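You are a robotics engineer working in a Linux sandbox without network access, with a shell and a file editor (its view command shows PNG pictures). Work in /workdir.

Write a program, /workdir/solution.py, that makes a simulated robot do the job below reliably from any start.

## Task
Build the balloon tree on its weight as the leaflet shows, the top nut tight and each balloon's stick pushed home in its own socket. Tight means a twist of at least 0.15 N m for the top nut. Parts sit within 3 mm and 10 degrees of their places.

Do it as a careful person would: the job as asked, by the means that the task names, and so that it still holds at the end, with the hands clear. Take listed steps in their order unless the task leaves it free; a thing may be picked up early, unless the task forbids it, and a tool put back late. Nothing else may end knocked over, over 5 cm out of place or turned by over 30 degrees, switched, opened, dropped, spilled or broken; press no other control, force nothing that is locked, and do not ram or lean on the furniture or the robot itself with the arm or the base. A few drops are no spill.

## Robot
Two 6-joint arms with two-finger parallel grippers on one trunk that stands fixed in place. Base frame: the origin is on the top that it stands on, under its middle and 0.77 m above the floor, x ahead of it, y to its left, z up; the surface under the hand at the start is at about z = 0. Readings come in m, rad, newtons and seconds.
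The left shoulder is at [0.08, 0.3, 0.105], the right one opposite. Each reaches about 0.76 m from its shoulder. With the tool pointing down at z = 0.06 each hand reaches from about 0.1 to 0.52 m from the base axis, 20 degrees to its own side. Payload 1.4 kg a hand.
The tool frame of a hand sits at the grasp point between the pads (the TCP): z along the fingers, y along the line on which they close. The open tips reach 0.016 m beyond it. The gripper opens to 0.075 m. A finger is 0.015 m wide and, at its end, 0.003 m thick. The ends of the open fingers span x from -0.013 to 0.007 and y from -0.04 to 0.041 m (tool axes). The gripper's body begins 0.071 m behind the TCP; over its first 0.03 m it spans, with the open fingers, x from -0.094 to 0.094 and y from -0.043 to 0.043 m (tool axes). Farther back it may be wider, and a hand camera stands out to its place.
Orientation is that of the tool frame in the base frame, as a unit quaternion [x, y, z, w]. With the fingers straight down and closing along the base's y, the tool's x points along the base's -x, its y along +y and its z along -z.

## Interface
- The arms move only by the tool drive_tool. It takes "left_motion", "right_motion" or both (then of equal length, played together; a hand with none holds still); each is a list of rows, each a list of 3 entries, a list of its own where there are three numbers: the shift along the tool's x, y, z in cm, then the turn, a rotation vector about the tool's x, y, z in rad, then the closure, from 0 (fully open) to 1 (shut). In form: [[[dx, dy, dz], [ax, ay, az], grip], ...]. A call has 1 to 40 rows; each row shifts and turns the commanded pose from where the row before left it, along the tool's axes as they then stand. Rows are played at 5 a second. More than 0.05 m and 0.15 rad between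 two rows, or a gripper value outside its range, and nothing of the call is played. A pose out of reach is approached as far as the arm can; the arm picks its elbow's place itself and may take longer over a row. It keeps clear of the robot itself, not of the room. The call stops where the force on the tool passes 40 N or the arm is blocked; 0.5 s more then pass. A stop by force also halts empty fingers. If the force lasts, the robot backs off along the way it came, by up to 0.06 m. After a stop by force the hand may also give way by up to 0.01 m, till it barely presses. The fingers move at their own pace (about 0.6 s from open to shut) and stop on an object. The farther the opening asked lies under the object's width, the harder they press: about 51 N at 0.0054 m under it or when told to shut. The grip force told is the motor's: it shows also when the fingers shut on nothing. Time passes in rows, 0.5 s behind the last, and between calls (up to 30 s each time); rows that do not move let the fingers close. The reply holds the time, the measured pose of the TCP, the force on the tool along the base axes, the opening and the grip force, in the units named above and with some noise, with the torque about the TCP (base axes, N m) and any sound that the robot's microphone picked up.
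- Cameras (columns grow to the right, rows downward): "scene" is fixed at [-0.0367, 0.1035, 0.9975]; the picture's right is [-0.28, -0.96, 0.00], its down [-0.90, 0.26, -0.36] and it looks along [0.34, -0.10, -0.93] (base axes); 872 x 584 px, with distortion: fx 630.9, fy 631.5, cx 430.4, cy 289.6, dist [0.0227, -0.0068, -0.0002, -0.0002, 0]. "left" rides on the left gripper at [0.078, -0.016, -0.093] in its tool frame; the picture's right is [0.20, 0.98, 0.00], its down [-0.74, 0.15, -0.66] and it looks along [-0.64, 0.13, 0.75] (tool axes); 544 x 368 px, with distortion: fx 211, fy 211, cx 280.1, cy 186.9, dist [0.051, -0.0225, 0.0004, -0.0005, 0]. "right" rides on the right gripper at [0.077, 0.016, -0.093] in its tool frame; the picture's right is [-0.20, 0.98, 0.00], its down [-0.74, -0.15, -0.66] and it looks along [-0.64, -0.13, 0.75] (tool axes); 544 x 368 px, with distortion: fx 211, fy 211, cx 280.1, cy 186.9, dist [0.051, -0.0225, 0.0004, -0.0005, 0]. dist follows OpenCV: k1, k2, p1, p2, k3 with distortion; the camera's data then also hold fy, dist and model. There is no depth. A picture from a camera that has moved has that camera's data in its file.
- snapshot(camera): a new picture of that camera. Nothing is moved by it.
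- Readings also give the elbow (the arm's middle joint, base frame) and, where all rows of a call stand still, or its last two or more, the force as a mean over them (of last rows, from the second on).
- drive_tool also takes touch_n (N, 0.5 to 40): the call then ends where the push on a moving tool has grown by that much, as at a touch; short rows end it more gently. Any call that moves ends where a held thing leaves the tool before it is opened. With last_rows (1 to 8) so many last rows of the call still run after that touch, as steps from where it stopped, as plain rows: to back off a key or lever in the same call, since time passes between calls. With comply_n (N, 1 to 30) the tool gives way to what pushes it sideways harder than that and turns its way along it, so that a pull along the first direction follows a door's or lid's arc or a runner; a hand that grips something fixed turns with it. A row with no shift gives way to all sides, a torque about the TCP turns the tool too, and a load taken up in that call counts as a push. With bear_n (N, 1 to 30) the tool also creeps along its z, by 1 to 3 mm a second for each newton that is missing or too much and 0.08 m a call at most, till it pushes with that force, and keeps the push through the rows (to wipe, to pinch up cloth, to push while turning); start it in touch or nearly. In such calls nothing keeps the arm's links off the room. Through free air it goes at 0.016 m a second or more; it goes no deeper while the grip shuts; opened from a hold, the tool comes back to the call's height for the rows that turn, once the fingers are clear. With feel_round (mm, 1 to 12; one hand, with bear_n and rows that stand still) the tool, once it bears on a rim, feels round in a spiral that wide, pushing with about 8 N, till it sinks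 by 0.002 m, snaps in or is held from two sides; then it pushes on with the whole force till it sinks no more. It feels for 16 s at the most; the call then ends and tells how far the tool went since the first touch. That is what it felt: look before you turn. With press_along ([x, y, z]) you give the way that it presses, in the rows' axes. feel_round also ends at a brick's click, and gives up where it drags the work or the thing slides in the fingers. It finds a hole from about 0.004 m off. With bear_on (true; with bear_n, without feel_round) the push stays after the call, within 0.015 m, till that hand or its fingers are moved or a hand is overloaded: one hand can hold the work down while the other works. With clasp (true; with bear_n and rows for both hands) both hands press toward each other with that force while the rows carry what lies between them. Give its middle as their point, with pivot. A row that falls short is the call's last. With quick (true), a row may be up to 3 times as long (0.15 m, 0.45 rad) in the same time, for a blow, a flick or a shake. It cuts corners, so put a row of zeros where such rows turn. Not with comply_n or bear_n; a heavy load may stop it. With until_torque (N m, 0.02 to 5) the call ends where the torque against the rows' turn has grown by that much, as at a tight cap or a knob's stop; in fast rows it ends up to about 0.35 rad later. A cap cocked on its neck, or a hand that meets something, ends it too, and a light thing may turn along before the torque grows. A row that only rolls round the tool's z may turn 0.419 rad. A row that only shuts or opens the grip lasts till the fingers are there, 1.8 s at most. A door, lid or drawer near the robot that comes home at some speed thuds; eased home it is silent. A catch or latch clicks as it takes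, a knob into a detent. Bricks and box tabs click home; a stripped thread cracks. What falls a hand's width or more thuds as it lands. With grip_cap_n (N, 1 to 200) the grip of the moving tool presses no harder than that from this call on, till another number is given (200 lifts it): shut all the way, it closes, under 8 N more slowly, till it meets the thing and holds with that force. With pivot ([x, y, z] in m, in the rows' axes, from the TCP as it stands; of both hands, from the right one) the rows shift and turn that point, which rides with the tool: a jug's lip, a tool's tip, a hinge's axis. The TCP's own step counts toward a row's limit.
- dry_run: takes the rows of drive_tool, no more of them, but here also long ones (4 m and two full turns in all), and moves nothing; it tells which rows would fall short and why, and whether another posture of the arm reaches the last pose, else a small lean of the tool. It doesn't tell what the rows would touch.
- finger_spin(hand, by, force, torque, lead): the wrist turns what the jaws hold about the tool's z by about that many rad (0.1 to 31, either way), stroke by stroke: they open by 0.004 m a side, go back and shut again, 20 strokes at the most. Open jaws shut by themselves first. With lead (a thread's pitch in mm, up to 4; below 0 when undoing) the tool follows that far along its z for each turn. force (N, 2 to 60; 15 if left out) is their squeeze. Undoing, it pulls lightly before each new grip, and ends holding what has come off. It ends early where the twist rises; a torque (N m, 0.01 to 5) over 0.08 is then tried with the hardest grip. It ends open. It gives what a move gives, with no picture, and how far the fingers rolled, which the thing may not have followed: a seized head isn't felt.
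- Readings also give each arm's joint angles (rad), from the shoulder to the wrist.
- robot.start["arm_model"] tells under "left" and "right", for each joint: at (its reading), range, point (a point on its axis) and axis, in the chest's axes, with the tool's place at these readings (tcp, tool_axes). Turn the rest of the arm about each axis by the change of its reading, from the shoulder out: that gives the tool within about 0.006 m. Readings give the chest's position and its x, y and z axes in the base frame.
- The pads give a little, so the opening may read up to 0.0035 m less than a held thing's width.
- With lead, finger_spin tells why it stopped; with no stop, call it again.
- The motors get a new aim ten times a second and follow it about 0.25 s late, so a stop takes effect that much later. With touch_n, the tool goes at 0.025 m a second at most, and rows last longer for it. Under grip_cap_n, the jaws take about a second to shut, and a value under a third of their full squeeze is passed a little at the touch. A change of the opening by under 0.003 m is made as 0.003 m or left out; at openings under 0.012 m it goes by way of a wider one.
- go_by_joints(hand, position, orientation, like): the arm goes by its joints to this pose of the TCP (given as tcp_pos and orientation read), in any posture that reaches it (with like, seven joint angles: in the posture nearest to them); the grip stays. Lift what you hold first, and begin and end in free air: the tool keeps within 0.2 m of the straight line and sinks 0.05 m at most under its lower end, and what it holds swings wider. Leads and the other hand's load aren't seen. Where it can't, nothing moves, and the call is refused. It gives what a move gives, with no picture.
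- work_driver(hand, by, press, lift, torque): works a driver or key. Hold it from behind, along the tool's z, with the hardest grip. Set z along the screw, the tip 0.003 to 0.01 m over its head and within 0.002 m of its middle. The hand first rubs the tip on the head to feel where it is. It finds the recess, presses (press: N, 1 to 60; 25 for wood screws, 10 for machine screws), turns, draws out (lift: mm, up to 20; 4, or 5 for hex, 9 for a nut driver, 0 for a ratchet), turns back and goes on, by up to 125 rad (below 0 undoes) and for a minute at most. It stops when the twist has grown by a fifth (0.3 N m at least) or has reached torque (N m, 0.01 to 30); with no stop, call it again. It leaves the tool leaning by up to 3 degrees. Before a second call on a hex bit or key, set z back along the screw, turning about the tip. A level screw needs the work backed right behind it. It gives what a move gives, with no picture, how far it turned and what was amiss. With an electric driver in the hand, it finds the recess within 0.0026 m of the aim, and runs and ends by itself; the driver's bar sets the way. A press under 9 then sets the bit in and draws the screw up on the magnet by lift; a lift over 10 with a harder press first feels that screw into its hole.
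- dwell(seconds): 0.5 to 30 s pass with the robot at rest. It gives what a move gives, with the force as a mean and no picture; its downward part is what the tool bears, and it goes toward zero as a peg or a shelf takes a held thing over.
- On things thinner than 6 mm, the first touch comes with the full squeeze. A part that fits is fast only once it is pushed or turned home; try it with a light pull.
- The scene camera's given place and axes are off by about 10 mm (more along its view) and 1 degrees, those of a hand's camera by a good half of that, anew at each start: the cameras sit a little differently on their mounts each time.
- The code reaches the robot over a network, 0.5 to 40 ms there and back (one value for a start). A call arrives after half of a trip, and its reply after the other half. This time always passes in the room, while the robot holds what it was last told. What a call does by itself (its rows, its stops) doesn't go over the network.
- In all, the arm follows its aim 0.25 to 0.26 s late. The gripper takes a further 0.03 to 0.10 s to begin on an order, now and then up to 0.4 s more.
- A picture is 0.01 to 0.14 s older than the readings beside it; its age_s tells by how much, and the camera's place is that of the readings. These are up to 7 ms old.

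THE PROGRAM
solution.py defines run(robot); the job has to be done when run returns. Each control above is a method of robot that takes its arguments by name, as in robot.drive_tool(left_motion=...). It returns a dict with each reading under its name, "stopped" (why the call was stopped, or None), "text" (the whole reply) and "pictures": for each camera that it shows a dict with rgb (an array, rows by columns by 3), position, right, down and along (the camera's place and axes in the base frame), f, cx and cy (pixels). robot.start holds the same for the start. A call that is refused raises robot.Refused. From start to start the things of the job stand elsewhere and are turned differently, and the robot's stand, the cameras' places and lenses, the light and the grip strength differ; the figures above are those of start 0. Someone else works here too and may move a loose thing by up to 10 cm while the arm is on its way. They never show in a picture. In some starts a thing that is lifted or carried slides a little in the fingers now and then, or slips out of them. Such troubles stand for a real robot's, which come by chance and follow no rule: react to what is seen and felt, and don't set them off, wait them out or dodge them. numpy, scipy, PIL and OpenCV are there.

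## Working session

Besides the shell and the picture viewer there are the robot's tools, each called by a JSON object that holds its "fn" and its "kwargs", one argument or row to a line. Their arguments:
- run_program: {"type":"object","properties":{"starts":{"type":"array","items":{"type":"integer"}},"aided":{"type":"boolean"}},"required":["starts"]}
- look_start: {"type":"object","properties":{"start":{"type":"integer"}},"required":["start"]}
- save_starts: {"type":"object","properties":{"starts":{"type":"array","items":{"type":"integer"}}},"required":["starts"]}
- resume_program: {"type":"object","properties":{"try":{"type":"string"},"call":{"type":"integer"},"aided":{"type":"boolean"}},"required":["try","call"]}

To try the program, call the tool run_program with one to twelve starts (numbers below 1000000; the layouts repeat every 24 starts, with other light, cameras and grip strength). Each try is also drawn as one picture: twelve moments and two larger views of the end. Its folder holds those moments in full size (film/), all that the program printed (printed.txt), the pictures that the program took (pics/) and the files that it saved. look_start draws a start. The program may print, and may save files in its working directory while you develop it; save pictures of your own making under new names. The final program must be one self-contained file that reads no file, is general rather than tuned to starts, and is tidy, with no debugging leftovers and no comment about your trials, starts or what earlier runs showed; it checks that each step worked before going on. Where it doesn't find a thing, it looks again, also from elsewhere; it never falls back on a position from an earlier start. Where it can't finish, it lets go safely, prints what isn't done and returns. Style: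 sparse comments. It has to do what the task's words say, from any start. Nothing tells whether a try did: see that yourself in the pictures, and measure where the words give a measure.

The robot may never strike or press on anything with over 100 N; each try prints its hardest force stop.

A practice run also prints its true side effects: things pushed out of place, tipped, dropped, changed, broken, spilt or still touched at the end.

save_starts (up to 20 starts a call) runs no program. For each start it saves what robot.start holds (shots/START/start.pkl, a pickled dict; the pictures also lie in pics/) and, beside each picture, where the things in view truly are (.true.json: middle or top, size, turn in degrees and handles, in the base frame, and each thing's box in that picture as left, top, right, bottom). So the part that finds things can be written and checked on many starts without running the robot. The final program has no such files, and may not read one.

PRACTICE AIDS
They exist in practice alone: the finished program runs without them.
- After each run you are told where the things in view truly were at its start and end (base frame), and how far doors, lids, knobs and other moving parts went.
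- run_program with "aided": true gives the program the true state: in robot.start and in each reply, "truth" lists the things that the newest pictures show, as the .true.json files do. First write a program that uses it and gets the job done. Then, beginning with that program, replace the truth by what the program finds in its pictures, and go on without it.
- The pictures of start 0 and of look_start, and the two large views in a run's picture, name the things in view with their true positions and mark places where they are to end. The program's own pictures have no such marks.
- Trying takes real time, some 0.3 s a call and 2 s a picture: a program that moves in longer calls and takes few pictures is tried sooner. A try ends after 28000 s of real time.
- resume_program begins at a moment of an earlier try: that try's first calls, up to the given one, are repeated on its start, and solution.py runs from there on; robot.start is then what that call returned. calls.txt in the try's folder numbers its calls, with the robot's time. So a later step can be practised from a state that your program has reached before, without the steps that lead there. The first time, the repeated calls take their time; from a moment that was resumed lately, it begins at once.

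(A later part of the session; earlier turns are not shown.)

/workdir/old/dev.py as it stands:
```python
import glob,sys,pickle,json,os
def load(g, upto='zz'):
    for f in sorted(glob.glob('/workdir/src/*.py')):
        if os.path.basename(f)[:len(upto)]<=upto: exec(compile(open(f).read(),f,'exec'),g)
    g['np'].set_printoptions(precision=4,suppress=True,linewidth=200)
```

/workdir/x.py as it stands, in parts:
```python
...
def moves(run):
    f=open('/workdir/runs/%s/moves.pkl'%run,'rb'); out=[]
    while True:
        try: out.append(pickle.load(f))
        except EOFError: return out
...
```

```bash
cd /workdir; cat src/m_build.py src/n_run.py
```

```text
# ---------------------------------------------------------------- building the tree

SEATED_ON = np.diag(np.square([0.0005, 0.0005, 0.002, 0.02, 0.02, 0.05]))
STROKE = 1.7
PATIENCE = 50


class Builder(Planner):

    def __init__(self, robot):
        super().__init__(robot)
        self.stood = self.tight = self.done = False
        self.handovers = 0

    def stand_weight(self):
        """Drag the weight by its rod to where the tree can be built."""
        weight, goal = self.weight, self.best_stand()
        parts = [(thing.shape, thing.T) for thing in self.tree() if thing is not weight]
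        free = [g for g in grasps('weight') for B in [tool_beads('left', g.opening)]
                if clearance_of(apply(g.G, B[:, :3]), B[:, 3], parts) > 0.003]
        for _ in range(5):
            W, options = weight.T, []
            if not free or not differ('weight', W, goal, 0.008, 0.07):
                break
            for share in (1, 0.8, 0.6, 0.45, 0.3):
                way = [blend(W, goal, s) for s in np.linspace(0, share, 6)]

                def dragging(T, G, grasp):
                    return taking(T, G, grasp)[:3] + [(at @ G, grasp.opening, 0.008) for at in way[1:]] + [
                        (backed(way[-1] @ G, 0.03), grasp.opening, 0.008)]

                options = [(ease - 3 * grasp.spot[2, 3], hand, grasp) for hand in HANDS for grasp, ease in eases(rated(
                    self.room(hand, (OTHER[hand], weight)), W[None], free, dragging)).items()]
                if options:
                    break
            if not options:
                break
            _, hand, grasp = max(options, key=lambda option: option[0])
            self.make_room(hand, [at @ grasp.G for at in way])
            self.take(hand, weight, grasp, W)
            try:
                self.glide(hand, way[-1] @ inv(weight.T), 0.004, force=4 * EZ, about=weight.T)
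            finally:
                self.release(hand, grasp.opening)
                T = pose(rz(heading(weight.T[:3, 0])), apply(weight.T, grasp.spot[:3, 3]) * [1, 1, 0])
                self.world.reset(weight, None, T, np.diag(np.square([0.005, 0.005, 0, 0, 0, 0.06])))
            self.retreat(hand)
            self.look([hand, 'scene'])
        self.stood = True

    def offset(self, thing, place, S):
        """How far the thing's lower end lies beside its way in, and how far above its seat."""
        D = inv(self.site(place) @ S) @ self.where(thing)
        bottom = thing.shape.corners[:, 2].min()
        return norm(apply(D, [0, 0, bottom])[:2]), D[2, 3]

    def measure(self, hand, place, S):
        """See the held thing over its place from two sides; gives the cameras that go on watching."""
        thing, other, room = self.held(hand), OTHER[hand], self.room(hand)
        seat, grasp = self.site(place) @ S, self.holding(hand)
        keep_off = [(thing.shape, seat)] + [body for tool, _, _ in place.putting(seat, grasp.G, grasp) for body in arm_bodies(
            room.stand @ links(hand, room.solve(tool)[0]), grasp.opening)]
        point = apply(raised(seat, place.depth + HOVER / 2), [0, 0, thing.shape.corners[:, 2].min()])
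        shots = []
        for _ in range(2):
            if self.observe(other, point, [shot.C[:3, 3] for shot in shots], keep_off, axis=seat[:3, 2]):
                shots.append(self.snap(other))
        self.world.loosen(self.weight, NUDGED)
        self.check_load(hand, [hand], shots)
        return HANDS if shots else [hand]

    def line_up(self, hand, place, S, cameras):
        """Bring the thing to just over its place."""
        thing = self.held(hand)
        tip = [0, 0, thing.shape.corners[:, 2].min()]
        for attempt, up in enumerate((0.004, 0.003, 0.003)):
            goal = raised(self.site(place) @ S, place.depth + up)
            if attempt == 0:
                self.glide(hand, goal @ inv(thing.T), 0.004)
            self.servo(hand, goal @ inv(thing.T), apply(thing.T, tip), goal[:3, 2], 0.0007, 0.016, 5)
            if thing in self.look(cameras, [thing]):
                raise Setback('the %s is not in the fingers as it was' % thing.kind)
            if self.offset(thing, place, S)[0] < 0.0007:
                break

    def feel_in(self, hand, place, S):
        """Enter the place's mouth in short steps, each aimed anew; on the rim they feel round with a light push."""
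        thing, seat = self.held(hand), self.site(place) @ S
        tip, stalls, before = apply(thing.T, [0, 0, thing.shape.corners[:, 2].min()]), 0, 1
        for _ in range(16):
            beside, height = self.offset(thing, place, S)
            if beside > 0.004 or height < max(place.depth - 0.005, place.rest + 0.0012):
                return beside < 0.004
            low = height < place.depth
            stalls += low and height > before - 0.001
            aside = rz(2.4 * stalls) @ EX * 0.0005 * np.sqrt(max(stalls - 1, 0))
            goal = seat @ pose(None, aside + EZ * (height - 0.003 * (low or beside < 0.0009)))
            self.servo(hand, goal @ inv(thing.T), tip, seat[:3, 2], 0, 0.016, 1, 1)
            before = height
        return False

    def sink(self, hand, place, S, up, jiggles):
        """Lower the thing along its way to so far above its seat, jiggling it if it catches."""
        thing, seat = self.held(hand), self.site(place) @ S
        self.glide(hand, raised(seat, up - 0.001) @ inv(thing.T), 0.002 if up > place.depth - 0.02 else 0.005)
        for reach in (0.001, 0.0016, 0.0022)[:jiggles]:
            height = self.offset(thing, place, S)[1]
            if height < up + 0.003:
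                break
            a = np.arange(1, 21) * PI / 5
            shifts = np.c_[np.cos(a), np.sin(a), 0 * a] * (reach * np.minimum(np.minimum(a, a[-1] - a) / 1.5, 1))[:, None]
            path = raised(seat, height - 0.006) @ pose(rz(30 * reach * np.sin(0.75 * a)), shifts) @ inv(thing.T)
            self.follow(hand, self.room(hand).solve(path)[0])
            self.glide(hand, raised(seat, max(up - 0.001, height - 0.012)) @ inv(thing.T), 0.002)
        return self.offset(thing, place, S)[1] < up + 0.003

    def slide_home(self, hand, place, S, cameras):
        thing = self.held(hand)
        if not self.feel_in(hand, place, S):
            return False
        for up in sorted({max(place.depth - down, place.rest) for down in (0.018, 1)}, reverse=True):
            if not self.sink(hand, place, S, up, 3 if thing.kind in ON_ROD else 1):
                return False
        if place is not TOP_NUT:
            seat = self.site(place) @ S
            self.glide(hand, raised(seat, -0.002) @ inv(thing.T), force=-4 * seat[:3, 2])
            self.play(hand, [self.arms[hand].q])
        self.world.loosen(self.weight, NUDGED)
        self.check_load(hand, cameras)
        beside, height = self.offset(thing, place, S)
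        return beside < 0.003 and -0.004 < height - place.rest < (0.0035 if thing.kind in BALLOONS else 0.0022)

    def put(self, hand, place):
        thing, grasp = self.held(hand), self.holding(hand)
        T = self.put_options(hand, place, [grasp], leeway=0.003)[grasp][1]
        S, tools = inv(self.site(place)) @ T, [stage[0] for stage in place.putting(T, grasp.G, grasp)]
        self.make_room(hand, tools)
        self.reach(hand, tools[2])
        for _ in range(3):
            cameras = self.measure(hand, place, S)
            grasp = self.holding(hand)
            if not self.put_options(hand, place, [grasp], leeway=0.005):
                raise Setback('the %s has slid in the fingers' % thing.kind)
            seated = False
            try:
                self.line_up(hand, place, S, cameras)
                seated = self.slide_home(hand, place, S, cameras)
            finally:
                if not seated:
                    self.glide(hand, raised(self.site(place) @ S, place.depth + HOVER) @ inv(thing.T), 0.004)
                    self.world.loosen(self.weight, 4 * NUDGED)
            if seated:
                break
        else:
            raise Setback('the %s does not go in' % place.name)
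        seat = inv(self.weight.T) @ raised(self.site(place) @ (S if thing.kind in SUNK else np.eye(4)), place.rest)
        self.release(hand, grasp.width + 0.008)
        self.world.reset(thing, self.weight, seat, SEATED_ON)
        self.placed[place] = thing
        self.retreat(hand, 0.03)
        self.world.loosen(self.weight, NUDGED)
        self.look(cameras, [thing])

    def turn_nut(self, hand, tilt, roll, **options):
        """Roll the hand about the nut; gives the twist that the wrist reads at the end."""
        here = over_nut(hand, self.weight.T, np.zeros(1), tilt)[0]
        start = heading(here[:3, :3].T @ self.tool(hand)[:3, 0])
        rolls = np.linspace(start, roll, int(abs(roll - start) / 0.12) + 2)[1:]
        reading = self.follow(hand, self.room(hand).solve(over_nut(hand, self.weight.T, rolls, tilt))[0], **options)
        if reading['stopped']:
            raise Setback('the %s hand was held up at the nut' % hand)
        return reading[hand + '_wrist_torque'][2]

    def tighten(self, hand, idle):
        """Wind the arm up against the nut; true if the nut bears the twist."""
        arm = self.arms[hand]
        self.set_gap(hand, 0, grip_cap_n=40)
        step, borne = np.linalg.solve(jacobian(hand, self.posture(hand)), [0, 0, 0, 0, 0, -0.02]), []
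        for _ in range(16):
            borne.append(self.play(hand, [arm.aim + step])[hand + '_wrist_torque'][2] - idle)
            if len(borne) > 1 and min(borne[-2:]) > 0.24:
                break
        self.play(hand, [arm.q])
        return min(borne[-2:]) > 0.24

    def screw_nut(self):
        nut, W, rolls = self.placed[TOP_NUT], self.weight.T, np.linspace(-STROKE, STROKE + 0.3, 9)
        rooms = {hand: self.room(hand, (OTHER[hand], nut), 0.04) for hand in HANDS}
        for tilt, hand in ((tilt, hand) for tilt in np.arange(0, 0.16, 0.02) for hand in HANDS):
            q, margin = rooms[hand].solve(over_nut(hand, W, rolls, tilt))
            if margin.min() > 0.02 and rooms[hand].clearance(q).min() > 0:
                sweep = [body for at in q for body in arm_bodies(rooms[hand].stand @ links(hand, at), 0.04)]
                braces = self.brace_poses(OTHER[hand], self.where(nut)[:3, 3], sweep)
                if len(braces):
                    break
        else:
            raise Setback('the nut cannot be turned here')
        other = OTHER[hand]
        self.travel(hand, PARK)
        try:
            self.brace(other, braces[0], 12)
            self.set_gap(hand, 0.04)
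            self.reach(hand, shifted(over_nut(hand, W, np.zeros(1), tilt + 0.2)[0], 0.035 * EZ))
            self.look([hand])
            self.glide(hand, over_nut(hand, self.weight.T, np.zeros(1), tilt)[0], 0.004)
            self.tight = self.run_nut(hand, tilt)
        finally:
            self.set_gap(hand, 0.04, grip_cap_n=200)
            self.lean(other, np.zeros(3))
        self.turn_nut(hand, tilt, 0)
        self.glide(hand, shifted(over_nut(hand, self.weight.T, np.zeros(1), tilt + 0.2)[0], 0.035 * EZ))
        self.glide(other, shifted(self.tool(other), 0.012 * EZ))
        self.retreat(other, 0.03)
        for thing in self.parts(SOCKETS):
            self.world.loosen(thing, np.diag(np.square([0, 0, 0, 0, 0, 0.06])))
        self.world.loosen(nut, SEATED_ON)
        self.look(HANDS)
        self.tight &= self.offset(nut, TOP_NUT, np.eye(4))[1] < 0.003
        if not self.tight:
            raise Setback('the nut is not tight')

    def run_nut(self, hand, tilt):
        """Screw the nut down stroke by stroke, with a grip that slips before the thread is overloaded."""
        nut, idle = self.placed[TOP_NUT], [0.1]
        for _ in range(20):
            self.turn_nut(hand, tilt, -STROKE)
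            self.servo(hand, over_nut(hand, self.weight.T, np.array([-STROKE]), tilt)[0], within=0.001, tries=2)
            if abs(self.set_gap(hand, 0, grip_cap_n=20) - 0.025) > 0.003:
                raise Setback('the fingers did not shut on the nut')
            for roll in np.linspace(-STROKE, STROKE, 2 if nut.T[2, 3] > TOP_NUT.T[2, 3] + 0.003 else 5)[1:]:
                twist_read = self.turn_nut(hand, tilt, roll)
                if twist_read < np.median(idle) + 0.08:
                    idle.append(twist_read)
                elif self.tighten(hand, np.median(idle)):
                    nut.T = pose(nut.T[:3, :3], TOP_NUT.T[:3, 3])
                    return True
                else:
                    break
            self.set_gap(hand, 0.04)
            nut.T = shifted(nut.T, -min(0.0006, nut.T[2, 3] - TOP_NUT.T[2, 3]) * EZ)
        return False

    def inspect(self, place):
        """Look closely at a part of the tree; if it isn't in its place, it counts as missing."""
        thing, shots = self.placed[place], []
        for _ in range(2):
            shots += self.close_up(apply(self.where(thing), heart_of(thing.kind)), shots)
        self.world.loosen(self.weight, NUDGED)
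        self.world.loosen(thing, np.diag(np.square([0.001, 0.001, 0.003, 0.04, 0.04, 0.3])))
        if thing in self.heed(self.study(shots, [thing])):
            del self.placed[place]
            self.lose(thing)
            raise Setback('the %s is not in its place' % place.name)
        thing.sure = True

    def look_over(self):
        shots = []
        for hand in HANDS:
            if self.observe(hand, apply(self.weight.T, [0, 0, 0.13]), [shot.C[:3, 3] for shot in shots]):
                shots.append(self.snap(hand))
            self.travel(hand, PARK)
        self.heed(self.study(shots + [self.snap('scene')], []))
        self.done = all(thing.sure for thing in self.placed.values())

    def set_aside(self, wanted, part, hand, grasp, T):
        if not part.sure:
            return self.examine(part)
        self.fetch(hand, part, grasp, T)
        self.set_down(hand, [(WEIGHT_ROOM, pose(None, thing.T[:3, 3] * [1, 1, 0])) for thing in [self.weight, *wanted]])

    def advance(self):
        """Do the next thing that the leaflet asks for."""
        held = [thing for thing in self.parts() if thing.parent in HANDS]
        if not held:
            self.handovers = 0
            self.look(['scene'])
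            for slab in (self.block, self.board):
                if not slab.sure:
                    self.locate(slab)
            for place, thing in self.placed.items():
                if not thing.sure:
                    return self.inspect(place)
        if not self.stood and not held:
            return self.stand_weight()
        if TOP_NUT in self.placed and not self.tight:
            return self.screw_nut()
        places = self.open_places()
        if not places:
            return self.look_over()
        things = held or [thing for thing in self.parts({place.kind for place in places}) if thing.parent is None]
        if not things:
            raise Setback('the %s cannot be found' % places[0].name)
        unsure = [thing for thing in things if not thing.sure and not held]
        if unsure:
            return self.examine(unsure[0])
        plan = self.handovers < 5 and self.choose(places, things, EFFORTS[:2])
        obstacle = not plan and not held and self.in_the_way(places, things)
        if obstacle:
            return self.set_aside(things, *obstacle)
        plan = plan or self.handovers < 5 and self.choose(places, things, EFFORTS[2:])
        awkward = not plan and not held and self.any_take(things, 0.002)
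        if awkward:
            return self.set_aside(things, *awkward)
        if not plan:
            things[0].sure = False
            raise Setback('no way was found to bring the %s in' % ' or the '.join(place.name for place in places))
        place, thing, hand, grasp, T, handover = plan
        if not held:
            self.fetch(hand, thing, grasp, T)
        elif handover:
            self.handovers += 1
            self.hand_over(hand, *handover)
        else:
            self.put(hand, place)

    def recover(self):
        """After a setback: unload the arms, and find out how things stand."""
        for hand in HANDS:
            self.relax(hand)
            if self.held(hand) and self.arms[hand].gap < 0.002:
                self.lose(self.held(hand))
        if self.locate(self.weight):
            self.stood = False
        for hand in HANDS:
            if self.held(hand) and not self.held(hand).sure:
                self.set_down(hand)
        if self.missing() and not any(map(self.held, HANDS)):
            self.take_stock()

    def build(self):
        troubled, patience, placed = False, PATIENCE, 0
        while not self.done and patience > 0:
            try:
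                if troubled:
                    self.recover()
                troubled, patience = False, patience - 1
                self.advance()
            except (Setback, self.robot.Refused) as trouble:
                print('Setback:', trouble)
                troubled, patience = True, patience - 3
            if len(self.placed) > placed:
                patience, placed = PATIENCE, len(self.placed)

    def stand_down(self):
        """Lay down what is held, and take the hands away."""
        for hand in HANDS:
            try:
                if self.held(hand):
                    self.set_down(hand)
                self.travel(hand, PARK)
            except (Setback, self.robot.Refused) as trouble:
                print('Setback:', trouble)

    def undone(self):
        return [place.name for place in PLACES if place not in self.placed] + ['tightening of the nut'] * (not self.tight)


def run(robot):
    job = Builder(robot)
    try:
        job.survey()
    except (Setback, robot.Refused) as trouble:
        print('Setback:', trouble)
    else:
        job.build()
    job.stand_down()
    print('Not done: %s.' % ', '.join(job.undone()) if job.undone() else 'The balloon tree is built.')
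```

```bash
cd /workdir; cat x.py; cat t44.py; cat t62.py; cat lg.py; cat vw.py
```

```text
"""Dev harness: logging wrappers, checkpoints, resume."""
import dev,pickle,os,sys,glob,traceback,resource; from sol import *
import sol
from off import KIND,draw
T0=time.time()
U=np.array([1e3,1e3,1e3,57.3,57.3,57.3])
TROUBLE=[0,5]; WALL=[4800]; LOG=[None]; DEPTH=[0]; PICS=[True]
def say(*a):
    s='  '*DEPTH[0]+' '.join(str(x) for x in a)
    if LOG[0]: LOG[0].write(s+'\n'); LOG[0].flush()
    else: print(s)
dev.print=say
def now(job):
    r=job.robot
    return '#%d t%.0f'%(r.n,next((l[2]['t'] for l in r.log[::-1] if 't' in l[2]),0)) if r is not None and hasattr(r,'log') else ''
def save(job,tag=None):
    r=job.robot
    if r.log and 't' not in r.log[-1][2]: job.call('dwell',seconds=.5)
    job.robot=None; tag=tag or 'ck%04d'%r.n
    job.rng=RNG.bit_generator.state; pickle.dump((r.n,job),open(tag+'.pkl','wb')); job.robot=r
    if r.log: open('ck.txt','a').write('%s %d %.3f %s\n'%(tag,r.n,r.log[-1][2]['t'],key(r.log[-1][2])))
def key(r): return ','.join('%.3f'%x for h in HANDS for x in r[h+'_tcp_pos'])
def offline(run,tag):
    if isinstance(tag,int): tag='ck%04d'%tag
    return pickle.load(open('/workdir/runs/%s/%s.pkl'%(run,tag),'rb'))[1]
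def resumed(robot):
    S=os.getcwd().split('_')[-1]; best=None; k=np.array(key(robot.start).split(','),float)
    for f in sorted(glob.glob('/workdir/runs/*_%s/ck.txt'%S)):
        for l in open(f):
            tag,n,t,kk=l.split(); d=abs(float(t)-robot.start['t'])/100+np.abs(np.array(kk.split(','),float)-k).max()
            if best is None or d<=best[0]: best=d,os.path.dirname(f)+'/'+tag+'.pkl'
    n,job=pickle.load(open(best[1],'rb')); job.robot=dev.Rec(robot,n); RNG.bit_generator.state=job.rng; say('resumed',best); return job
def desc(g):
    z=(inv(g.spot)@g.G)[:3,2]; return '%s/a%d/z%.0f'%(g.name,np.degrees(np.arctan2(z[0],-z[2])),g.spot[2,3]*1e3)
def short(a):
    if isinstance(a,Thing): return a.kind
    if isinstance(a,Place): return '<%s>'%a.name
    if isinstance(a,Grasp): return desc(a)
    if isinstance(a,np.ndarray): return str((a[:3,3]*1e3).round().astype(int)) if a.shape==(4,4) else str(a.round(3)) if a.size<7 else '..'
    if isinstance(a,(list,tuple)): return '('+' '.join(map(short,a[:7]))+')'
    if isinstance(a,float): return '%.4g'%a
    if isinstance(a,(Shape,Shot)): return '.'
    return str(a)
def true(job,*kinds): return ' | '.join('%s %s y%s t%s'%(KIND[t['name']],[round(c*1e3) for c in t['centre']],t.get('yaw'),t.get('tilt')) for t in job.robot.truth or [] if KIND.get(t['name']) in kinds)
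def wrap_method(name,enter=True,after=None):
    cls=next(c for c in Builder.__mro__ if name in vars(c)); f=vars(cls)[name]
    def g(s,*a,**k):
        t0=time.process_time(); head='%s %s'%(name,' '.join(map(short,a)))
        if enter: say(head,now(s))
        DEPTH[0]+=1
        try: r=f(s,*a,**k)
        except Setback as e:
            if not getattr(e,'told',0): e.told=1; say('!! %s (in %s) %s'%(e,name,now(s)))
            raise
        finally: DEPTH[0]-=1
        if after: say(('  -> ' if enter else head+' -> ')+after(s,r,*a),'' if enter else now(s),'cpu%.0f'%(time.process_time()-t0) if time.process_time()-t0>3 else '')
        return r
    setattr(cls,name,g)
def arm(s,h): a=s.arms[h]; return 'gap%.1f F%s'%(a.gap*1e3,a.force.round().astype(int))
def rel(s,h,place,S): return 'rel%s %s'%((untwist(inv(s.site(place)@S)@s.where(s.held(h)))*U).round(1),arm(s,h))
for n in 'survey stand_weight take hand_over set_down screw_nut recover take_stock tour examine inspect look_over stand_down brace'.split(): wrap_method(n)
wrap_method('put',True,lambda s,r,h,p:'off %s TRUE %s'%((untwist(inv(s.site(p))@s.where(s.placed[p]))*U).round(1),true(s,p.kind,'weight')))
wrap_method('best_stand',False,lambda s,r:'%s yaw %d from %s yaw %d, %s'%(short(r),np.degrees(heading(r[:3,0])),short(s.weight.T),np.degrees(heading(s.weight.T[:3,0])),np.round(max(s.debug[0])[2][::-1],2)))
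wrap_method('choose',False,lambda s,r,*a:short(r)+' spin'*s.any_spin+' effort'*(s.tries>20))
wrap_method('locate',False,lambda s,r,b:'%s %s'%(r,short(b.T)))
wrap_method('gather',False,lambda s,r,*a:' '.join('%s%s/t%d'%(t.kind,short(t.T),np.degrees(angle(t.T[:3,2],EZ))) for t in r)+' missing %s'%s.missing())
wrap_method('line_up',False,lambda s,r,h,p,S,c:rel(s,h,p,S))
wrap_method('sink',False,lambda s,r,h,p,S,up,j:'%s %s'%(r,rel(s,h,p,S)))
_fi=Builder.feel_in
def feel_in(s,h,p,S):
    tr=[]; _o=s.offset
    def off(t,p,S):
        D=inv(s.site(p)@S)@s.where(t); b=apply(D,[0,0,t.shape.corners[:,2].min()]); tr.append('%.1f,%.1f,%.1f'%(b[0]*1e3,b[1]*1e3,(D[2,3]-p.depth)*1e3)); return _o(t,p,S)
    s.offset=off
    try: r=_fi(s,h,p,S)
    finally: del s.offset
    say('feel_in',r,' '.join(tr),arm(s,h),now(s)); return r
Builder.feel_in=feel_in
wrap_method('slide_home',False,lambda s,r,h,p,S,c:'%s %s'%(r,rel(s,h,p,S)))
_ft=Handler.fetch
def fetch(s,h,t,g,T):
    _ft(s,h,t,g,T); say('fetched block %d/%.2f board %d/%.2f'%(s.block.seen,s.block.agreement,s.board.seen,s.board.agreement))
Handler.fetch=fetch
wrap_method('grip',False,lambda s,r,h,t,*a:arm(s,h))
wrap_method('tighten',False,lambda s,r,h,idle:'%s Mz %s'%(r,[l[2][h+'_wrist_torque'][2] for l in s.robot.log[-12:]]))
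wrap_method('turn_nut',False,lambda s,r,*a:'%.2f'%r)
_cl=Handler.check_load
def check_load(s,h,*a):
    t=s.held(h); T=t.T
    try: _cl(s,h,*a)
    finally: say('load',t.kind,'moved',(untwist(t.T@inv(T))*U).round(1),arm(s,h))
Handler.check_load=check_load
_study=Watcher.study
def study(s,shots,things):
    lost=_study(s,shots,things); shown=list(dict.fromkeys([*things,*s.tree(),*lost]))
    if shots and shots[0].camera!='scene' or lost:
        say('look #%d %s:'%(s.robot.n,'+'.join(x.camera[0] for x in shots)),' '.join('%s %d/%.2f%s'%(t.kind,t.seen,t.agreement,'!'*(t in lost)) for t in shown if t.seen and (t in things or t in lost or t is s.weight or t.agreement<.15 and t.seen>40)))
    for x in shots if PICS[0] and len(shots)<5 else []:
        if x.camera=='scene' and not lost: continue
        es=[]; B=s.bodies(HANDS)+[(t.shape,s.where(t)) for t in s.world.things if t.parent in HANDS]
        for t in shown:
            T=s.where(t); e=Edges(x,t.shape,T,x.bodies+[b for b in B if norm(b[1]-T).max()>1e-9])
            if e.count>2: e.place(T); e.search(np.full(e.count,1.5)); es.append(e)
        cv2.imwrite('look_%s.jpg'%x.n,draw(x,es,2 if x.camera!='scene' else 1.25))
    return lost
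Watcher.study=study
_snap=Rig.snap
def snap(s,c):
    x=_snap(s,c); x.n='%d%s'%(s.robot.n,c[0])
    pickle.dump((x.n,c,x.stance,x.f,x.centre,x.k,x.gain,cv2.imencode('.png',x.rgb,[cv2.IMWRITE_PNG_COMPRESSION,1])[1]),open('raw_%s.pkl'%x.n,'wb')); return x
def raw(run,n):
    n,c,st,f,ce,k,gain,png=pickle.load(open('/workdir/runs/%s/raw_%s.pkl'%(run,n),'rb'))
    x=Shot(c,dict(rgb=cv2.imdecode(png,1),f=f[0],fy=f[1],cx=ce[0],cy=ce[1],dist=k,along=EZ,right=EX,position=0*EZ),st); x.gain,x.n=gain,n; return x
_play=Rig.play
def play(s,h,aims,**o):
    a=s.arms[h]; q0,a0,w0,n0=a.q,a.aim,a.way,s.robot.n; r=_play(s,h,aims,**o)
    pickle.dump(dict(n=s.robot.n,n0=n0,h=h,q0=q0,a0=a0,w0=w0,aims=np.array(aims),q=a.q,F=a.force,M=r[h+'_wrist_torque'],gap=a.gap,t=r['t'],by=[f.name for f in traceback.extract_stack(limit=9) if 'sol.py' in f.filename][::-1],truth=r.get('truth') if len(aims)>999 else None),open('moves.pkl','ab')); return r
Rig.play=play
def moves(run):
    f=open('/workdir/runs/%s/moves.pkl'%run,'rb'); out=[]
    while True:
        try: out.append(pickle.load(f))
        except EOFError: return out
Rig.snap=snap
_adv=Builder.advance
def advance(s):
    save(s); say('== ck',now(s),'cpu %.0f wall %.0f'%(time.process_time(),time.time()-T0))
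    if time.time()-T0>WALL[0]: raise RuntimeError('out of wall time')
    return _adv(s)
Builder.advance=advance
_rec=Builder.recover
def recover(s):
    TROUBLE[0]+=1
    if TROUBLE[0]>TROUBLE[1]: raise RuntimeError('too many setbacks')
    s.in_trouble=True; save(s); s.in_trouble=False; say('== ck (trouble)',now(s)); return _rec(s)
Builder.recover=recover
def shot_of(run,n,cam):
    import json; f='/workdir/runs/%s/pics/%03d_%s'%(run,n,cam); p=json.load(open(f+'.json')); p['rgb']=cv2.imread(f+'.png')[...,::-1]; return p
def full(robot,steps=None):
    LOG[0]=open('log.txt','w'); job=None
    try:
        if robot.start['t']>0: job=resumed(robot)
        else: job=Builder(dev.Rec(robot)); job.survey()
        if steps: steps(job)
        else:
            if getattr(job,'in_trouble',False): job.recover()
            job.build(); job.stand_down()
        print('undone',job.undone(),now(job),'cpu %.0f'%time.process_time(),'rss %d'%(resource.getrusage(0).ru_maxrss/1024))
    except Exception:
        print(''.join(traceback.format_exc().splitlines(True)[-3:])); say(traceback.format_exc())
        if job: save(job,'crash')
from x import *
run,a,b=sys.argv[1],int(sys.argv[2]),int(sys.argv[3])
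np.set_printoptions(precision=1,suppress=True,linewidth=220)
for m in moves(run):
    if a<=m['n']<=b:
        h=m['h']; d=(fk(h,m['q'])-fk(h,m['q0']))[:3,3]*1e3
        print(m['n'],h[0],m['by'][-2] if m['by'][-1]=='follow' else m['by'][-1],len(m['aims']),'daim',(m['aims'][-1]-m['a0'])*1e3,'dq',(m['q']-m['q0'])*1e3,'lag',(m['aims'][-1]-m['q'])*1e3,'model',lag_of(h,m['q'])*1e3 if m['n']==b else '','dp',d,'F',m['F'].round())
print(m['q'])
"""moves that fell short"""
from x import *
np.set_printoptions(precision=2,suppress=True,linewidth=220)
for run in sys.argv[1:]:
    for m in moves(run):
        lag=m['aims'][-1]-m['q']
        if np.abs(lag).max()>.045 and 'tighten' not in m['by'] and 'lean' not in m['by'] and 'set_gap' not in m['by']: print(run[-6:],m['n'],m['h'][0],'/'.join(m['by'][-5:-1]),len(m['aims']),'aim',m['aims'][-1],'lag',lag,'F',m['F'].round())
import sys,re
run=sys.argv[1]; a=int(sys.argv[2]) if len(sys.argv)>2 else 0; b=int(sys.argv[3]) if len(sys.argv)>3 else 99999; level=int(sys.argv[4]) if len(sys.argv)>4 else 1
n=0; out=[]
for l in open('/workdir/runs/%s/log.txt'%run):
    m=re.search(r'#(\d+)',l); n=int(m.group(1)) if m else n
    if not a<=n<=b: continue
    k=l.split()[0] if l.split() else ''
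    if level<3 and k=='look' and '!' not in l: continue
    if level<2 and k in('load','slide_home','find_weight','recover','turn_nut','grip','==','choose','line_up','sink','gather','examine') and not('False' in l and k in('sink',)) and not (k=='choose' and ('-> None' in l or 'spin' in l)): continue
    if level<2 and k=='->' and 'False' in l: continue
    l=l.rstrip().replace('[0 0 0] ','').replace('(left right) ','').replace('  ',' ')
    l=re.sub(r'choose \(.*?\) \(.*?\) -> ','choose ',l); l=re.sub(r' t\d+ ?$','',l); l=re.sub(r'(sink|line_up|slide_home) \w+ <.*?>',r'\1',l); l=re.sub(r' +',' ',l)
    print(l[:int(sys.argv[5]) if len(sys.argv)>5 else 170])
import sys,cv2; from mont import mont
run=sys.argv[1]; ims=[cv2.imread('runs/%s/look_%s.jpg'%(run,k)) for k in sys.argv[2:]]
n=len(ims); s=.72 if n<=4 else .48
mont([cv2.resize(i,None,fx=s,fy=s,interpolation=cv2.INTER_AREA) for i in ims],2 if n<=4 else 3,'v/a.png')
```

```bash
cd /workdir; for s in 0 1 2 3 4 5 7 8 9; do echo "== $s"; grep -n '!!' runs/038_start$s/log.txt | cut -c1-150; done; sed -n 1,177p src/a_geom.py | grep -n "Q_LOW\|Q_HIGH\|FLEX\|BACKLASH" 
```

```text
== 0
155:  !! the upper sleeve does not go in (in put) #366 t550
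296:  !! the purple has slid in the fingers (in put) #667 t1044
439:  !! the right arm was held up (in put) #915 t1393
451:    !! the weight is not where it was (in line_up) #935 t1417
462:    !! the weight is not where it was (in line_up) #957 t1450
479:    !! the weight is not where it was (in line_up) #1008 t1507
== 1
30:    !! the sleeve is not where it was (in grip) #133 t250
355:  !! the right arm was held up (in take) #744 t1135
461:    !! the fingers did not shut on the teal (in grip) #930 t1372
471:  !! the right pink heart is not in its place (in inspect) #947 t1394
502:    !! the fingers did not shut on the teal (in grip) #1038 t1542
508:    !! the left arm was held up (in set_down) #1044 t1547
== 2
55:    !! the fingers did not shut on the bow (in grip) #137 t235
362:  !! the right arm was held up (in put) #745 t1108
418:    !! the weight is not where it was (in line_up) #846 t1247
428:  !! the right arm was held up (in put) #859 t1265
462:  !! the right pink heart is not in its place (in inspect) #915 t1337
== 3
359:    !! the fingers did not shut on the star (in grip) #766 t1157
438:  !! the right arm was held up (in put) #901 t1352
463:  !! the left teal balloon is not in its place (in inspect) #941 t1404
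509:  !! the left teal balloon is not in its place (in inspect) #1059 t1613
== 4
39:  !! the left arm was held up (in put) #101 t188
358:  !! the left arm was held up (in examine) #813 t1190
613:    !! the fingers did not shut on the teal (in grip) #1266 t1825
679:  !! the left teal balloon is not in its place (in inspect) #1394 t2002
== 5
231:  !! the left arm was held up (in examine) #483 t803
448:    !! the fingers did not shut on the teal (in grip) #872 t1315
458:  !! the right pink heart is not in its place (in inspect) #889 t1338
492:    !! the fingers did not shut on the teal (in grip) #972 t1474
579:  !! the right teal balloon is not in its place (in inspect) #1146 t1737
== 7
241:  !! the left arm was held up (in take) #495 t844
486:    !! the fingers did not shut on the teal (in grip) #921 t1443
510:  !! the right arm was held up (in hand_over) #951 t1483
559:  !! the right teal balloon is not in its place (in inspect) #1041 t1592
574:      !! the left arm was held up (in tour) #1101 t1694
== 8
436:  !! the teal has slid in the fingers (in put) #965 t1462
573:  !! the left arm was held up (in inspect) #1277 t1857
582:  !! the left arm was held up (in inspect) #1286 t1864
592:  !! the left teal balloon is not in its place (in inspect) #1299 t1877
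617:  !! the weight is not where it was (in inspect) #1378 t2022
== 9
400:  !! the right arm was held up (in put) #909 t1421
411:  !! the right arm was held up (in put) #927 t1457
420:  !! the right arm was held up (in put) #937 t1478
430:  !! the right arm was held up (in put) #951 t1507
444:  !! the right arm was held up (in put) #960 t1521
459:  !! the right arm was held up (in put) #970 t1538
121:Q_LOW = np.array([-2.583, -1.536, 0.035, -1.536, 0.035, -2.059])
122:Q_HIGH = np.array([3.019, 2.059, 3.054, 1.536, 3.107, 2.059])
```

```bash
cd /workdir; cat dev.py; sed -n 112,177p src/a_geom.py; grep -n "class Stance" -A32 src/e_world.py
```

```text
import glob,sys,pickle,json,os,copyreg,importlib
def source():
    return ''.join(open(f).read() for f in sorted(glob.glob('/workdir/src/*.py')))
def build():
    s=source()
    if not os.path.exists('/workdir/sol.py') or open('/workdir/sol.py').read()!=s:
        tmp='/workdir/sol.%d.tmp'%os.getpid(); open(tmp,'w').write(s); os.replace(tmp,'/workdir/sol.py')
build()
import sol
sol.np.set_printoptions(precision=4,suppress=True,linewidth=200)
NAMED={**sol.SHAPES,'FINGER':sol.FINGER,'PALM':sol.PALM,**{'L%d'%k:s for k,s in enumerate(sol.LINKS)}}
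def named(k): return NAMED[k]
def _red(s):
    for k,v in NAMED.items():
        if v is s: return named,(k,)
    return object.__reduce_ex__(s,2)
copyreg.pickle(sol.Shape,_red)
def place_no(k): return sol.PLACES[k]
copyreg.pickle(sol.Place,lambda p:(place_no,(sol.PLACES.index(p),)))
def load(g,upto=None): g.update({k:v for k,v in vars(sol).items() if not k.startswith('__')})
STD=('tcp_pos','orientation','ft_force','wrist_torque','finger_gap','grip_force','joint angles','elbow','mean force','chest','joints allow')
def odd(text): return [l for l in text.split('\n') if l.strip() and not l.startswith('t:') and not any(k in l.split(':')[0] for k in STD)]
class Rec:
    """Wraps the robot and logs every call."""
    def __init__(s,robot,n=0): s.robot,s.start,s.Refused,s.log,s.n,s.truth=robot,robot.start,robot.Refused,[],n,robot.start.get('truth')
    def __getattr__(s,name):
        if name.startswith('__'): raise AttributeError(name)
        def call(**kw):
            s.n+=1
            r=getattr(s.robot,name)(**kw)
            s.log.append((name,kw,{k:v for k,v in r.items() if k!='pictures'})); s.truth=r.get('truth') or s.truth
            if name not in('snapshot','dry_run') and (odd(r['text']) or r.get('stopped')): print('  #%d %s: %s | %s'%(s.n,name,r.get('stopped'),' / '.join(odd(r['text']))[:400]))
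            return r
        return call
    w = rlog(A[:3, :3].T @ B[:3, :3])
    return pose(A[:3, :3] @ rexp(w * s), A[:3, 3] + s * (B[:3, 3] - A[:3, 3]))


# ---------------------------------------------------------------- arm kinematics

BASE = np.array([0.06, -0.3, 0.105])
UPPER, FOREARM, WRIST = 0.264, np.array([-0.06, 0, 0.245]), 0.074
TCP = np.array([0.044, 0, 0.1663])
Q_LOW = np.array([-2.583, -1.536, 0.035, -1.536, 0.035, -2.059])
Q_HIGH = np.array([3.019, 2.059, 3.054, 1.536, 3.107, 2.059])
MIRROR = np.diag([1., -1, 1, 1])


def mirrored(hand, T):
    return MIRROR @ T @ MIRROR if hand == 'left' else T


def links(hand, q):
    """Frames of the six links; the last one is the tool's."""
    q = np.asarray(q, float)
    R1 = rz(q[..., 0])
    R2 = R1 @ ry(q[..., 1])
    R3 = R2 @ ry(q[..., 2])
    R4 = R3 @ ry(q[..., 3])
    R5 = R4 @ rx(q[..., 4] - PI / 2)
    R6 = R5 @ rz(q[..., 5])
    p2 = BASE + 0.02 * R1[..., 0]
    p3 = p2 + UPPER * R2[..., 2]
    p4 = p3 + R3 @ FOREARM
    p5 = p4 + WRIST * R4[..., 2]
    chain = zip((R1, R2, R3, R4, R5, R6), (BASE, p2, p3, p4, p5, p5 + R6 @ TCP))
    return [mirrored(hand, pose(R, p)) for R, p in chain]


def fk(hand, q):
    return links(hand, q)[5]


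def ik(hand, T):
    """Joint angles for tool poses, and whether these lie within the arm's length."""
    T = mirrored(hand, T)
    R = T[..., :3, :3]
    w = T[..., :3, 3] - R @ TCP - BASE
    q1 = heading(w)
    L = rz(-q1) @ R
    side = -np.arcsin(np.clip(L[..., 1, 2], -1, 1))
    pitch = wrap(np.arctan2(L[..., 0, 2], L[..., 2, 2]) - 2) + 2
    M = rx(-side) @ ry(-pitch) @ L
    q6 = np.arctan2(M[..., 1, 0], M[..., 0, 0])
    r = np.hypot(w[..., 0], w[..., 1]) - 0.02 - WRIST * np.sin(pitch)
    z = w[..., 2] - WRIST * np.cos(pitch)
    fore = norm(FOREARM)
    c = (r * r + z * z - UPPER ** 2 - fore ** 2) / (2 * UPPER * fore)
    bend = np.arccos(np.clip(c, -1, 1))
    q2 = np.arctan2(r, z) - np.arctan2(fore * np.sin(bend), UPPER + fore * np.cos(bend))
    q3 = bend + np.arctan2(-FOREARM[0], FOREARM[2])
    q = np.stack([q1, q2, q3, pitch - q2 - q3, side + PI / 2, q6], -1)
    return q, np.abs(c) < 1


def jacobian(hand, q):
    """Shift and turn of the tool (base axes) for each joint."""
    T = fk(hand, np.vstack([q, q + 1e-5 * np.eye(6)]))
    turn = Rotation.from_matrix(T[1:, :3, :3] @ T[0, :3, :3].T).as_rotvec()
    return np.hstack([T[1:, :3, 3] - T[0, :3, 3], turn]).T / 1e-5
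30:class Stance:
31-    """One arm's readings: joint angles, the way each joint last went, and the opening."""
32-
33-    def __init__(self, hand, q, way, gap):
34-        self.q, self.way, self.gap = np.array(q), np.array(way), gap
35-        self.terms = np.hstack([np.eye(6), np.eye(6), np.diag(gravity_torque(hand, q))[:, 1:], -np.diag(way)])
36-
37-
38-class Thing:
39-    def __init__(self, kind, T, at):
40-        self.kind, self.shape, self.T, self.at = kind, SHAPES[kind], T, at
41-        self.parent, self.seen, self.agreement, self.sure = None, 0, 0, False
42-
43-
44-class World:
45-    """A Gaussian estimate of the arms' errors, the cameras' places and the things' poses."""
46-
47-    DRIFT = 0.001
48-    PLAY = 0.0006
49-
50-    def __init__(self, start):
51-        self.cov, self.things = np.zeros((0, 0)), []
52-        self.mount, self.mount_at, self.error, self.error_at, self.foot, self.foot_at = {}, {}, {}, {}, {}, {}
53-        for hand in HANDS:
54-            tool = pose(Rotation.from_quat(start[hand + '_orientation']).as_matrix(), start[hand + '_tcp_pos'])
55-            self.mount[hand] = inv(tool) @ camera_pose(start['pictures'][hand])
56-            self.mount_at[hand] = self.grow([0.0045] * 3 + [0.007] * 3)
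57-            self.error[hand] = np.r_[np.zeros(12), FLEX, BACKLASH]
58-            self.error_at[hand] = self.grow(np.r_[[0.022] * 6, [0] * 6, 0.7 * FLEX, 0.4 * BACKLASH])
59-            self.foot[hand] = links(hand, np.zeros(6))[0] @ pose(ry(-0.019))
60-            self.foot_at[hand] = self.grow([0.008, 0.004, 0.003, 0.005, 0.012, 0.002])
61-        self.mount['scene'] = camera_pose(start['pictures']['scene'])
62-        self.mount_at['scene'] = self.grow([0.01, 0.01, 0.02] + [0.02] * 3)
```

```bash
cd /workdir; for s in 0 1 2 3 4 5 7 8 9; do echo "== $s"; grep -n -i "reply\|ODD\|text\|short\|meet\|leant\|lean " runs/038_start$s/log.txt | cut -c1-260 | head -7; done
```

```text
== 0
== 1
== 2
== 3
== 4
30:      #91 drive_tool: None | left hand out of reach, approached as far as the arm can: row 2 (row 2: the arm would meet the robot's body; short by 0.008 m and 0.0 rad)
== 5
200:    #411 drive_tool: None | left hand out of reach, approached as far as the arm can: row 1 (row 1: the arm can't take that pose from this posture; short by 0.0 m and 0.07 rad)
489:      #967 drive_tool: None | the left forearm leant on something, up to 11 N
490:      #968 drive_tool: None | the left forearm leant on something, up to 10 N
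491:      #969 drive_tool: stopped in row 1 (right hand): the held thing left the tool; the commanded pose is now the measured one | the left forearm leant on something, up to 8 N / heard: thud / stopped in row 1 (right hand): the held thing left the tool; the
== 7
200:    #401 drive_tool: None | left hand out of reach, approached as far as the arm can: row 1 (row 1: the arm can't take that pose from this posture; short by 0.0 m and 0.052 rad)
205:    #413 drive_tool: None | left hand out of reach, approached as far as the arm can: row 1 (row 1: the arm can't take that pose from this posture; short by 0.0 m and 0.052 rad)
208:    #419 drive_tool: None | left hand out of reach, approached as far as the arm can: row 1 (row 1: the arm can't take that pose from this posture; short by 0.0 m and 0.052 rad)
211:    #425 drive_tool: None | left hand out of reach, approached as far as the arm can: row 1 (row 1: the arm can't take that pose from this posture; short by 0.0 m and 0.052 rad)
== 8
== 9
428:    #947 drive_tool: None | the left forearm leant on something, up to 14 N
```

```bash
cd /workdir; sed -n 193,232p runs/038_start5/log.txt | cut -c1-200; python t44.py 038_start5 405 414 | cut -c1-230
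```

```text
  turn_nut left 0 1.7 -> 0.07 #394 t595 
  turn_nut left 0 -1.7 -> -0.07 #396 t603 
  turn_nut left 0 1.7 -> 0.09 #399 t612 
  turn_nut left 0 -1.7 -> -0.01 #401 t619 
  turn_nut left 0 1.7 -> 0.11 #404 t628 
  turn_nut left 0 -1.7 -> -0.08 #406 t636 
  turn_nut left 0 1.7 -> 0.11 #410 t645 
    #411 drive_tool: None | left hand out of reach, approached as far as the arm can: row 1 (row 1: the arm can't take that pose from this posture; short by 0.0 m and 0.07 rad)
  turn_nut left 0 -1.7 -> -0.06 #412 t653 
  turn_nut left 0 1.7 -> 0.11 #416 t663 
  turn_nut left 0 -1.7 -> -0.03 #418 t670 
  turn_nut left 0 1.7 -> 0.13 #422 t679 
  turn_nut left 0 -1.7 -> -0.05 #424 t687 
  turn_nut left 0 1.7 -> 0.16 #428 t697 
  turn_nut left 0 -1.7 -> -0.08 #430 t704 
  turn_nut left 0 1.7 -> 0.12 #434 t714 
  turn_nut left 0 -1.7 -> -0.04 #436 t721 
  turn_nut left 0 -0.85 -> 0.08 #440 t726 
  turn_nut left 0 0 -> 0.06 #441 t728 
  turn_nut left 0 0.85 -> 0.07 #442 t731 
  turn_nut left 0 1.7 -> 0.07 #443 t733 
  turn_nut left 0 -1.7 -> -0.08 #445 t740 
  turn_nut left 0 -0.85 -> 0.08 #449 t746 
  turn_nut left 0 0 -> 0.11 #450 t748 
  turn_nut left 0 0.85 -> 0.12 #451 t750 
  turn_nut left 0 1.7 -> 0.12 #452 t753 
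  turn_nut left 0 -1.7 -> -0.09 #454 t760 
  turn_nut left 0 -0.85 -> 0.05 #458 t765 
  turn_nut left 0 0 -> 0.10 #459 t767 
  turn_nut left 0 0.85 -> 0.09 #460 t770 
  turn_nut left 0 1.7 -> 0.12 #461 t772 
  turn_nut left 0 -1.7 -> -0.03 #463 t779 
  turn_nut left 0 -0.85 -> 0.38 #467 t784 
  tighten left 0.1 -> True Mz [0.09, 0.12, 0.08, -0.03, -0.01, -0.05, -0.02, 0.38, 0.31, 0.4, 0.41, -0.37] #471 t788 
  turn_nut left 0 0 -> 0.08 #474 t793 
  look #479 l+r: weight 348/0.69
== ck #480 t798 cpu 64 wall 1040
examine purple #481 t798
  !! the left arm was held up (in examine) #483 t803
== ck (trouble) #483 t803
405 l build 1 daim [0. 0. 0. 0. 0. 0.] dq [  3.3  -4.2   4.9  -0.5 -11.2 -43.2] lag [ -3.3 -16.9   9.1  -6.8  -9.7 -12.1] model  dp [-1.5 -2.5 -0.5] F [ 5. -5.  3.]
406 l advance 29 daim [-285.1    7.4   -4.4    0.6   31.5 3166.7] dq [-274.    12.9  -22.3   15.5   14.8 3110.2] lag [-14.4 -22.5  27.  -21.7   7.   44.4] model  dp [ 4.6 -0.5  3.1] F [ 7. -5.  4.]
407 l build 1 daim [ 10.8  11.7 -17.3  15.   11.1  14.6] dq [ 4.  -0.3 -0.1  0.5  7.3 47.5] lag [ -7.6 -10.5   9.8  -7.3  10.8  11.5] model  dp [ 1.5 -1.  -0.3] F [ 3. -2.  0.]
408 l build 1 daim [  4.    0.   -0.1   0.5   4.9 -36.4] dq [ 1.4 -0.1 -0.1  0.4 11.4  0.3] lag [ -5.  -10.4   9.8  -7.2   4.4 -25.2] model  dp [ 0.7  1.3 -0.4] F [ 3. -2.  1.]
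409 l build 1 daim [0. 0. 0. 0. 0. 0.] dq [  0.6  -0.8   0.7   3.3  -0.5 -10.5] lag [ -5.6  -9.6   9.1 -10.5   4.9 -14.7] model  dp [-1.4  0.6  0.1] F [ 4. -2.  1.]
410 l advance 29 daim [  270.3   -19.1    21.9   -16.1   -47.6 -3144.9] dq [  267.8    -8.7    13.4   -17.6   -24.4 -3097.6] lag [ -3.  -20.   17.5  -9.  -18.3 -62. ] model  dp [-4.8  1.2 -1. ] F [ 6. -4.  3.]
411 l build 1 daim [0. 0. 0. 0. 0. 0.] dq [  0.3  -0.5   1.2   2.4   3.5 -13.5] lag [ -3.3 -19.5  16.4 -11.3 -21.7 -48.6] model  dp [0.2 0.5 0. ] F [ 0.  1. -0.]
412 l advance 29 daim [-285.1    7.4   -4.4    0.6   31.5 3166.7] dq [-263.7    0.8   -6.4   24.3   23.6 3149.7] lag [-24.7 -12.9  18.4 -35.  -13.8 -31.6] model  dp [ 1.7 -0.9  1.4] F [ 6. -5.  4.]
413 l build 1 daim [ 21.1   2.2  -8.7  -5.4  34.8 -19.3] dq [10.5 -2.2  3.5 -7.2 29.7 29.8] lag [-14.1  -8.5   6.2 -33.2  -8.6 -80.7] model  dp [ 2.4  0.4 -1.4] F [ 2. -1.  0.]
414 l build 1 daim [ 10.5   0.    0.   -3.3 -14.2   4.9] dq [11.5  0.5 -0.4 -1.3  4.1  0. ] lag [-15.1  -8.9   6.6 -35.1 -27.  -75.9] model [ 6.  17.8 16.1 11.3 11.8 14. ] dp [-1.7 -2.5 -0.2] F [ 2. -1.  1.]
[0.1 0.2 1.6 1.1 1.5 1.4]
```

```bash
cd /workdir; cat > t63.py <<'E'
from x import *
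run,a,b=sys.argv[1],int(sys.argv[2]),int(sys.argv[3])
np.set_printoptions(precision=3,suppress=True,linewidth=220)
for m in moves(run):
    if a<=m['n']<=b:
        print(m['n'],m['h'][0],'/'.join(m['by'][:3]),len(m['aims']),'aim',m['aims'][-1],'lag',((m['aims'][-1]-m['q'])*1e3).round().astype(int),'gap%.0f'%(m['gap']*1e3),'F',m['F'].round().astype(int))
E
sed -i "s/m\['by'\]\[:3\]/[k for k in m['by'] if k not in ('g','play')][-3:]/" t63.py
python t63.py 038_start5 396 413; python t63.py 038_start7 396 403;  python t63.py 038_start7 412 414
```

```text
396 l run_nut/screw_nut/advance 29 aim [0.57  0.19  1.53  1.428 1.568 1.615] lag [ -9 -26  27 -21   8  48] gap40 F [ 6 -5  2]
397 l screw_nut/advance/build 1 aim [0.575 0.205 1.513 1.442 1.568 1.618] lag [ -5 -10   7  -7   8  14] gap40 F [ 4 -2  1]
398 l screw_nut/advance/build 1 aim [0.575 0.205 1.513 1.442 1.568 1.618] lag [ -5 -10   7 -10   7  11] gap26 F [ 2 -2  1]
399 l run_nut/screw_nut/advance 29 aim [ 0.855  0.183  1.534  1.428  1.536 -1.552] lag [  1 -23  17 -11 -20 -57] gap26 F [ 5 -4  2]
400 l screw_nut/advance/build 1 aim [ 0.855  0.183  1.534  1.428  1.536 -1.552] lag [ -3 -22  16 -13 -10 -21] gap40 F [ 5 -4  2]
401 l run_nut/screw_nut/advance 29 aim [0.57  0.19  1.53  1.428 1.568 1.615] lag [-10 -19  17 -15   7  45] gap40 F [ 6 -3  4]
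402 l screw_nut/advance/build 1 aim [0.576 0.198 1.522 1.436 1.568 1.636] lag [ -5 -11   7  -5   8  18] gap40 F [ 5 -2  1]
403 l screw_nut/advance/build 1 aim [0.576 0.198 1.522 1.436 1.568 1.636] lag [ -7 -10   7  -9   7   9] gap25 F [ 3 -2  1]
404 l run_nut/screw_nut/advance 29 aim [ 0.855  0.183  1.534  1.428  1.536 -1.552] lag [  0 -21  14  -7 -21 -55] gap25 F [ 5 -4  2]
405 l screw_nut/advance/build 1 aim [ 0.855  0.183  1.534  1.428  1.536 -1.552] lag [ -3 -17   9  -7 -10 -12] gap40 F [ 5 -5  3]
406 l run_nut/screw_nut/advance 29 aim [0.57  0.19  1.53  1.428 1.568 1.615] lag [-14 -23  27 -22   7  44] gap40 F [ 7 -5  4]
407 l screw_nut/advance/build 1 aim [0.581 0.202 1.513 1.443 1.579 1.629] lag [ -8 -10  10  -7  11  11] gap40 F [ 3 -2  0]
408 l screw_nut/advance/build 1 aim [0.585 0.202 1.512 1.444 1.584 1.593] lag [ -5 -10  10  -7   4 -25] gap40 F [ 3 -2  1]
409 l screw_nut/advance/build 1 aim [0.585 0.202 1.512 1.444 1.584 1.593] lag [ -6 -10   9 -11   5 -15] gap25 F [ 4 -2  1]
410 l run_nut/screw_nut/advance 29 aim [ 0.855  0.183  1.534  1.428  1.536 -1.552] lag [ -3 -20  18  -9 -18 -62] gap25 F [ 6 -4  3]
411 l screw_nut/advance/build 1 aim [ 0.855  0.183  1.534  1.428  1.536 -1.552] lag [ -3 -19  16 -11 -22 -49] gap40 F [0 1 0]
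412 l run_nut/screw_nut/advance 29 aim [0.57  0.19  1.53  1.428 1.568 1.615] lag [-25 -13  18 -35 -14 -32] gap40 F [ 6 -5  4]
413 l screw_nut/advance/build 1 aim [0.591 0.192 1.521 1.423 1.603 1.595] lag [-14  -8   6 -33  -9 -81] gap40 F [ 2 -1  0]
396 l run_nut/screw_nut/advance 15 aim [0.793 0.153 1.575 1.421 1.569 1.601] lag [-12 -22  18 -14   0  40] gap40 F [ 4 -6  3]
397 l screw_nut/advance/build 1 aim [0.802 0.148 1.566 1.428 1.591 1.611] lag [ -5 -21   6  -4   7   5] gap40 F [ 2 -3  1]
398 l screw_nut/advance/build 1 aim [0.803 0.158 1.566 1.428 1.565 1.577] lag [ -5 -12   6  -5 -17 -22] gap40 F [ 1 -1  0]
399 l screw_nut/advance/build 1 aim [0.803 0.158 1.566 1.428 1.565 1.577] lag [ -5 -11   6  -5 -12 -11] gap25 F [ 1 -1  0]
400 l run_nut/screw_nut/advance 29 aim [ 1.088  0.146  1.578  1.421  1.554 -1.554] lag [  5 -21  16  -5 -12 -52] gap25 F [ 3 -4  2]
401 l screw_nut/advance/build 1 aim [ 1.088  0.146  1.578  1.421  1.554 -1.554] lag [  7 -22  16  -8 -13 -37] gap40 F [0 0 0]
402 l run_nut/screw_nut/advance 29 aim [0.793 0.152 1.575 1.421 1.58  1.601] lag [-17 -17  21 -27  -3 -38] gap40 F [ 4 -5  3]
403 l screw_nut/advance/build 1 aim [0.806 0.159 1.564 1.419 1.599 1.573] lag [ -9 -10   9 -29   0 -75] gap40 F [ 3 -3  1]
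412 l run_nut/screw_nut/advance 29 aim [ 1.088  0.146  1.578  1.421  1.554 -1.554] lag [   5  -39   43  -22  -11 -107] gap25 F [ 3 -4  2]
413 l screw_nut/advance/build 1 aim [ 1.088  0.146  1.578  1.421  1.554 -1.554] lag [  6 -39  42 -25 -11 -91] gap40 F [ 0  1 -1]
414 l run_nut/screw_nut/advance 28 aim [0.793 0.152 1.575 1.421 1.58  1.601] lag [-13 -19  21 -42  -6 -62] gap40 F [ 5 -6  4]
```

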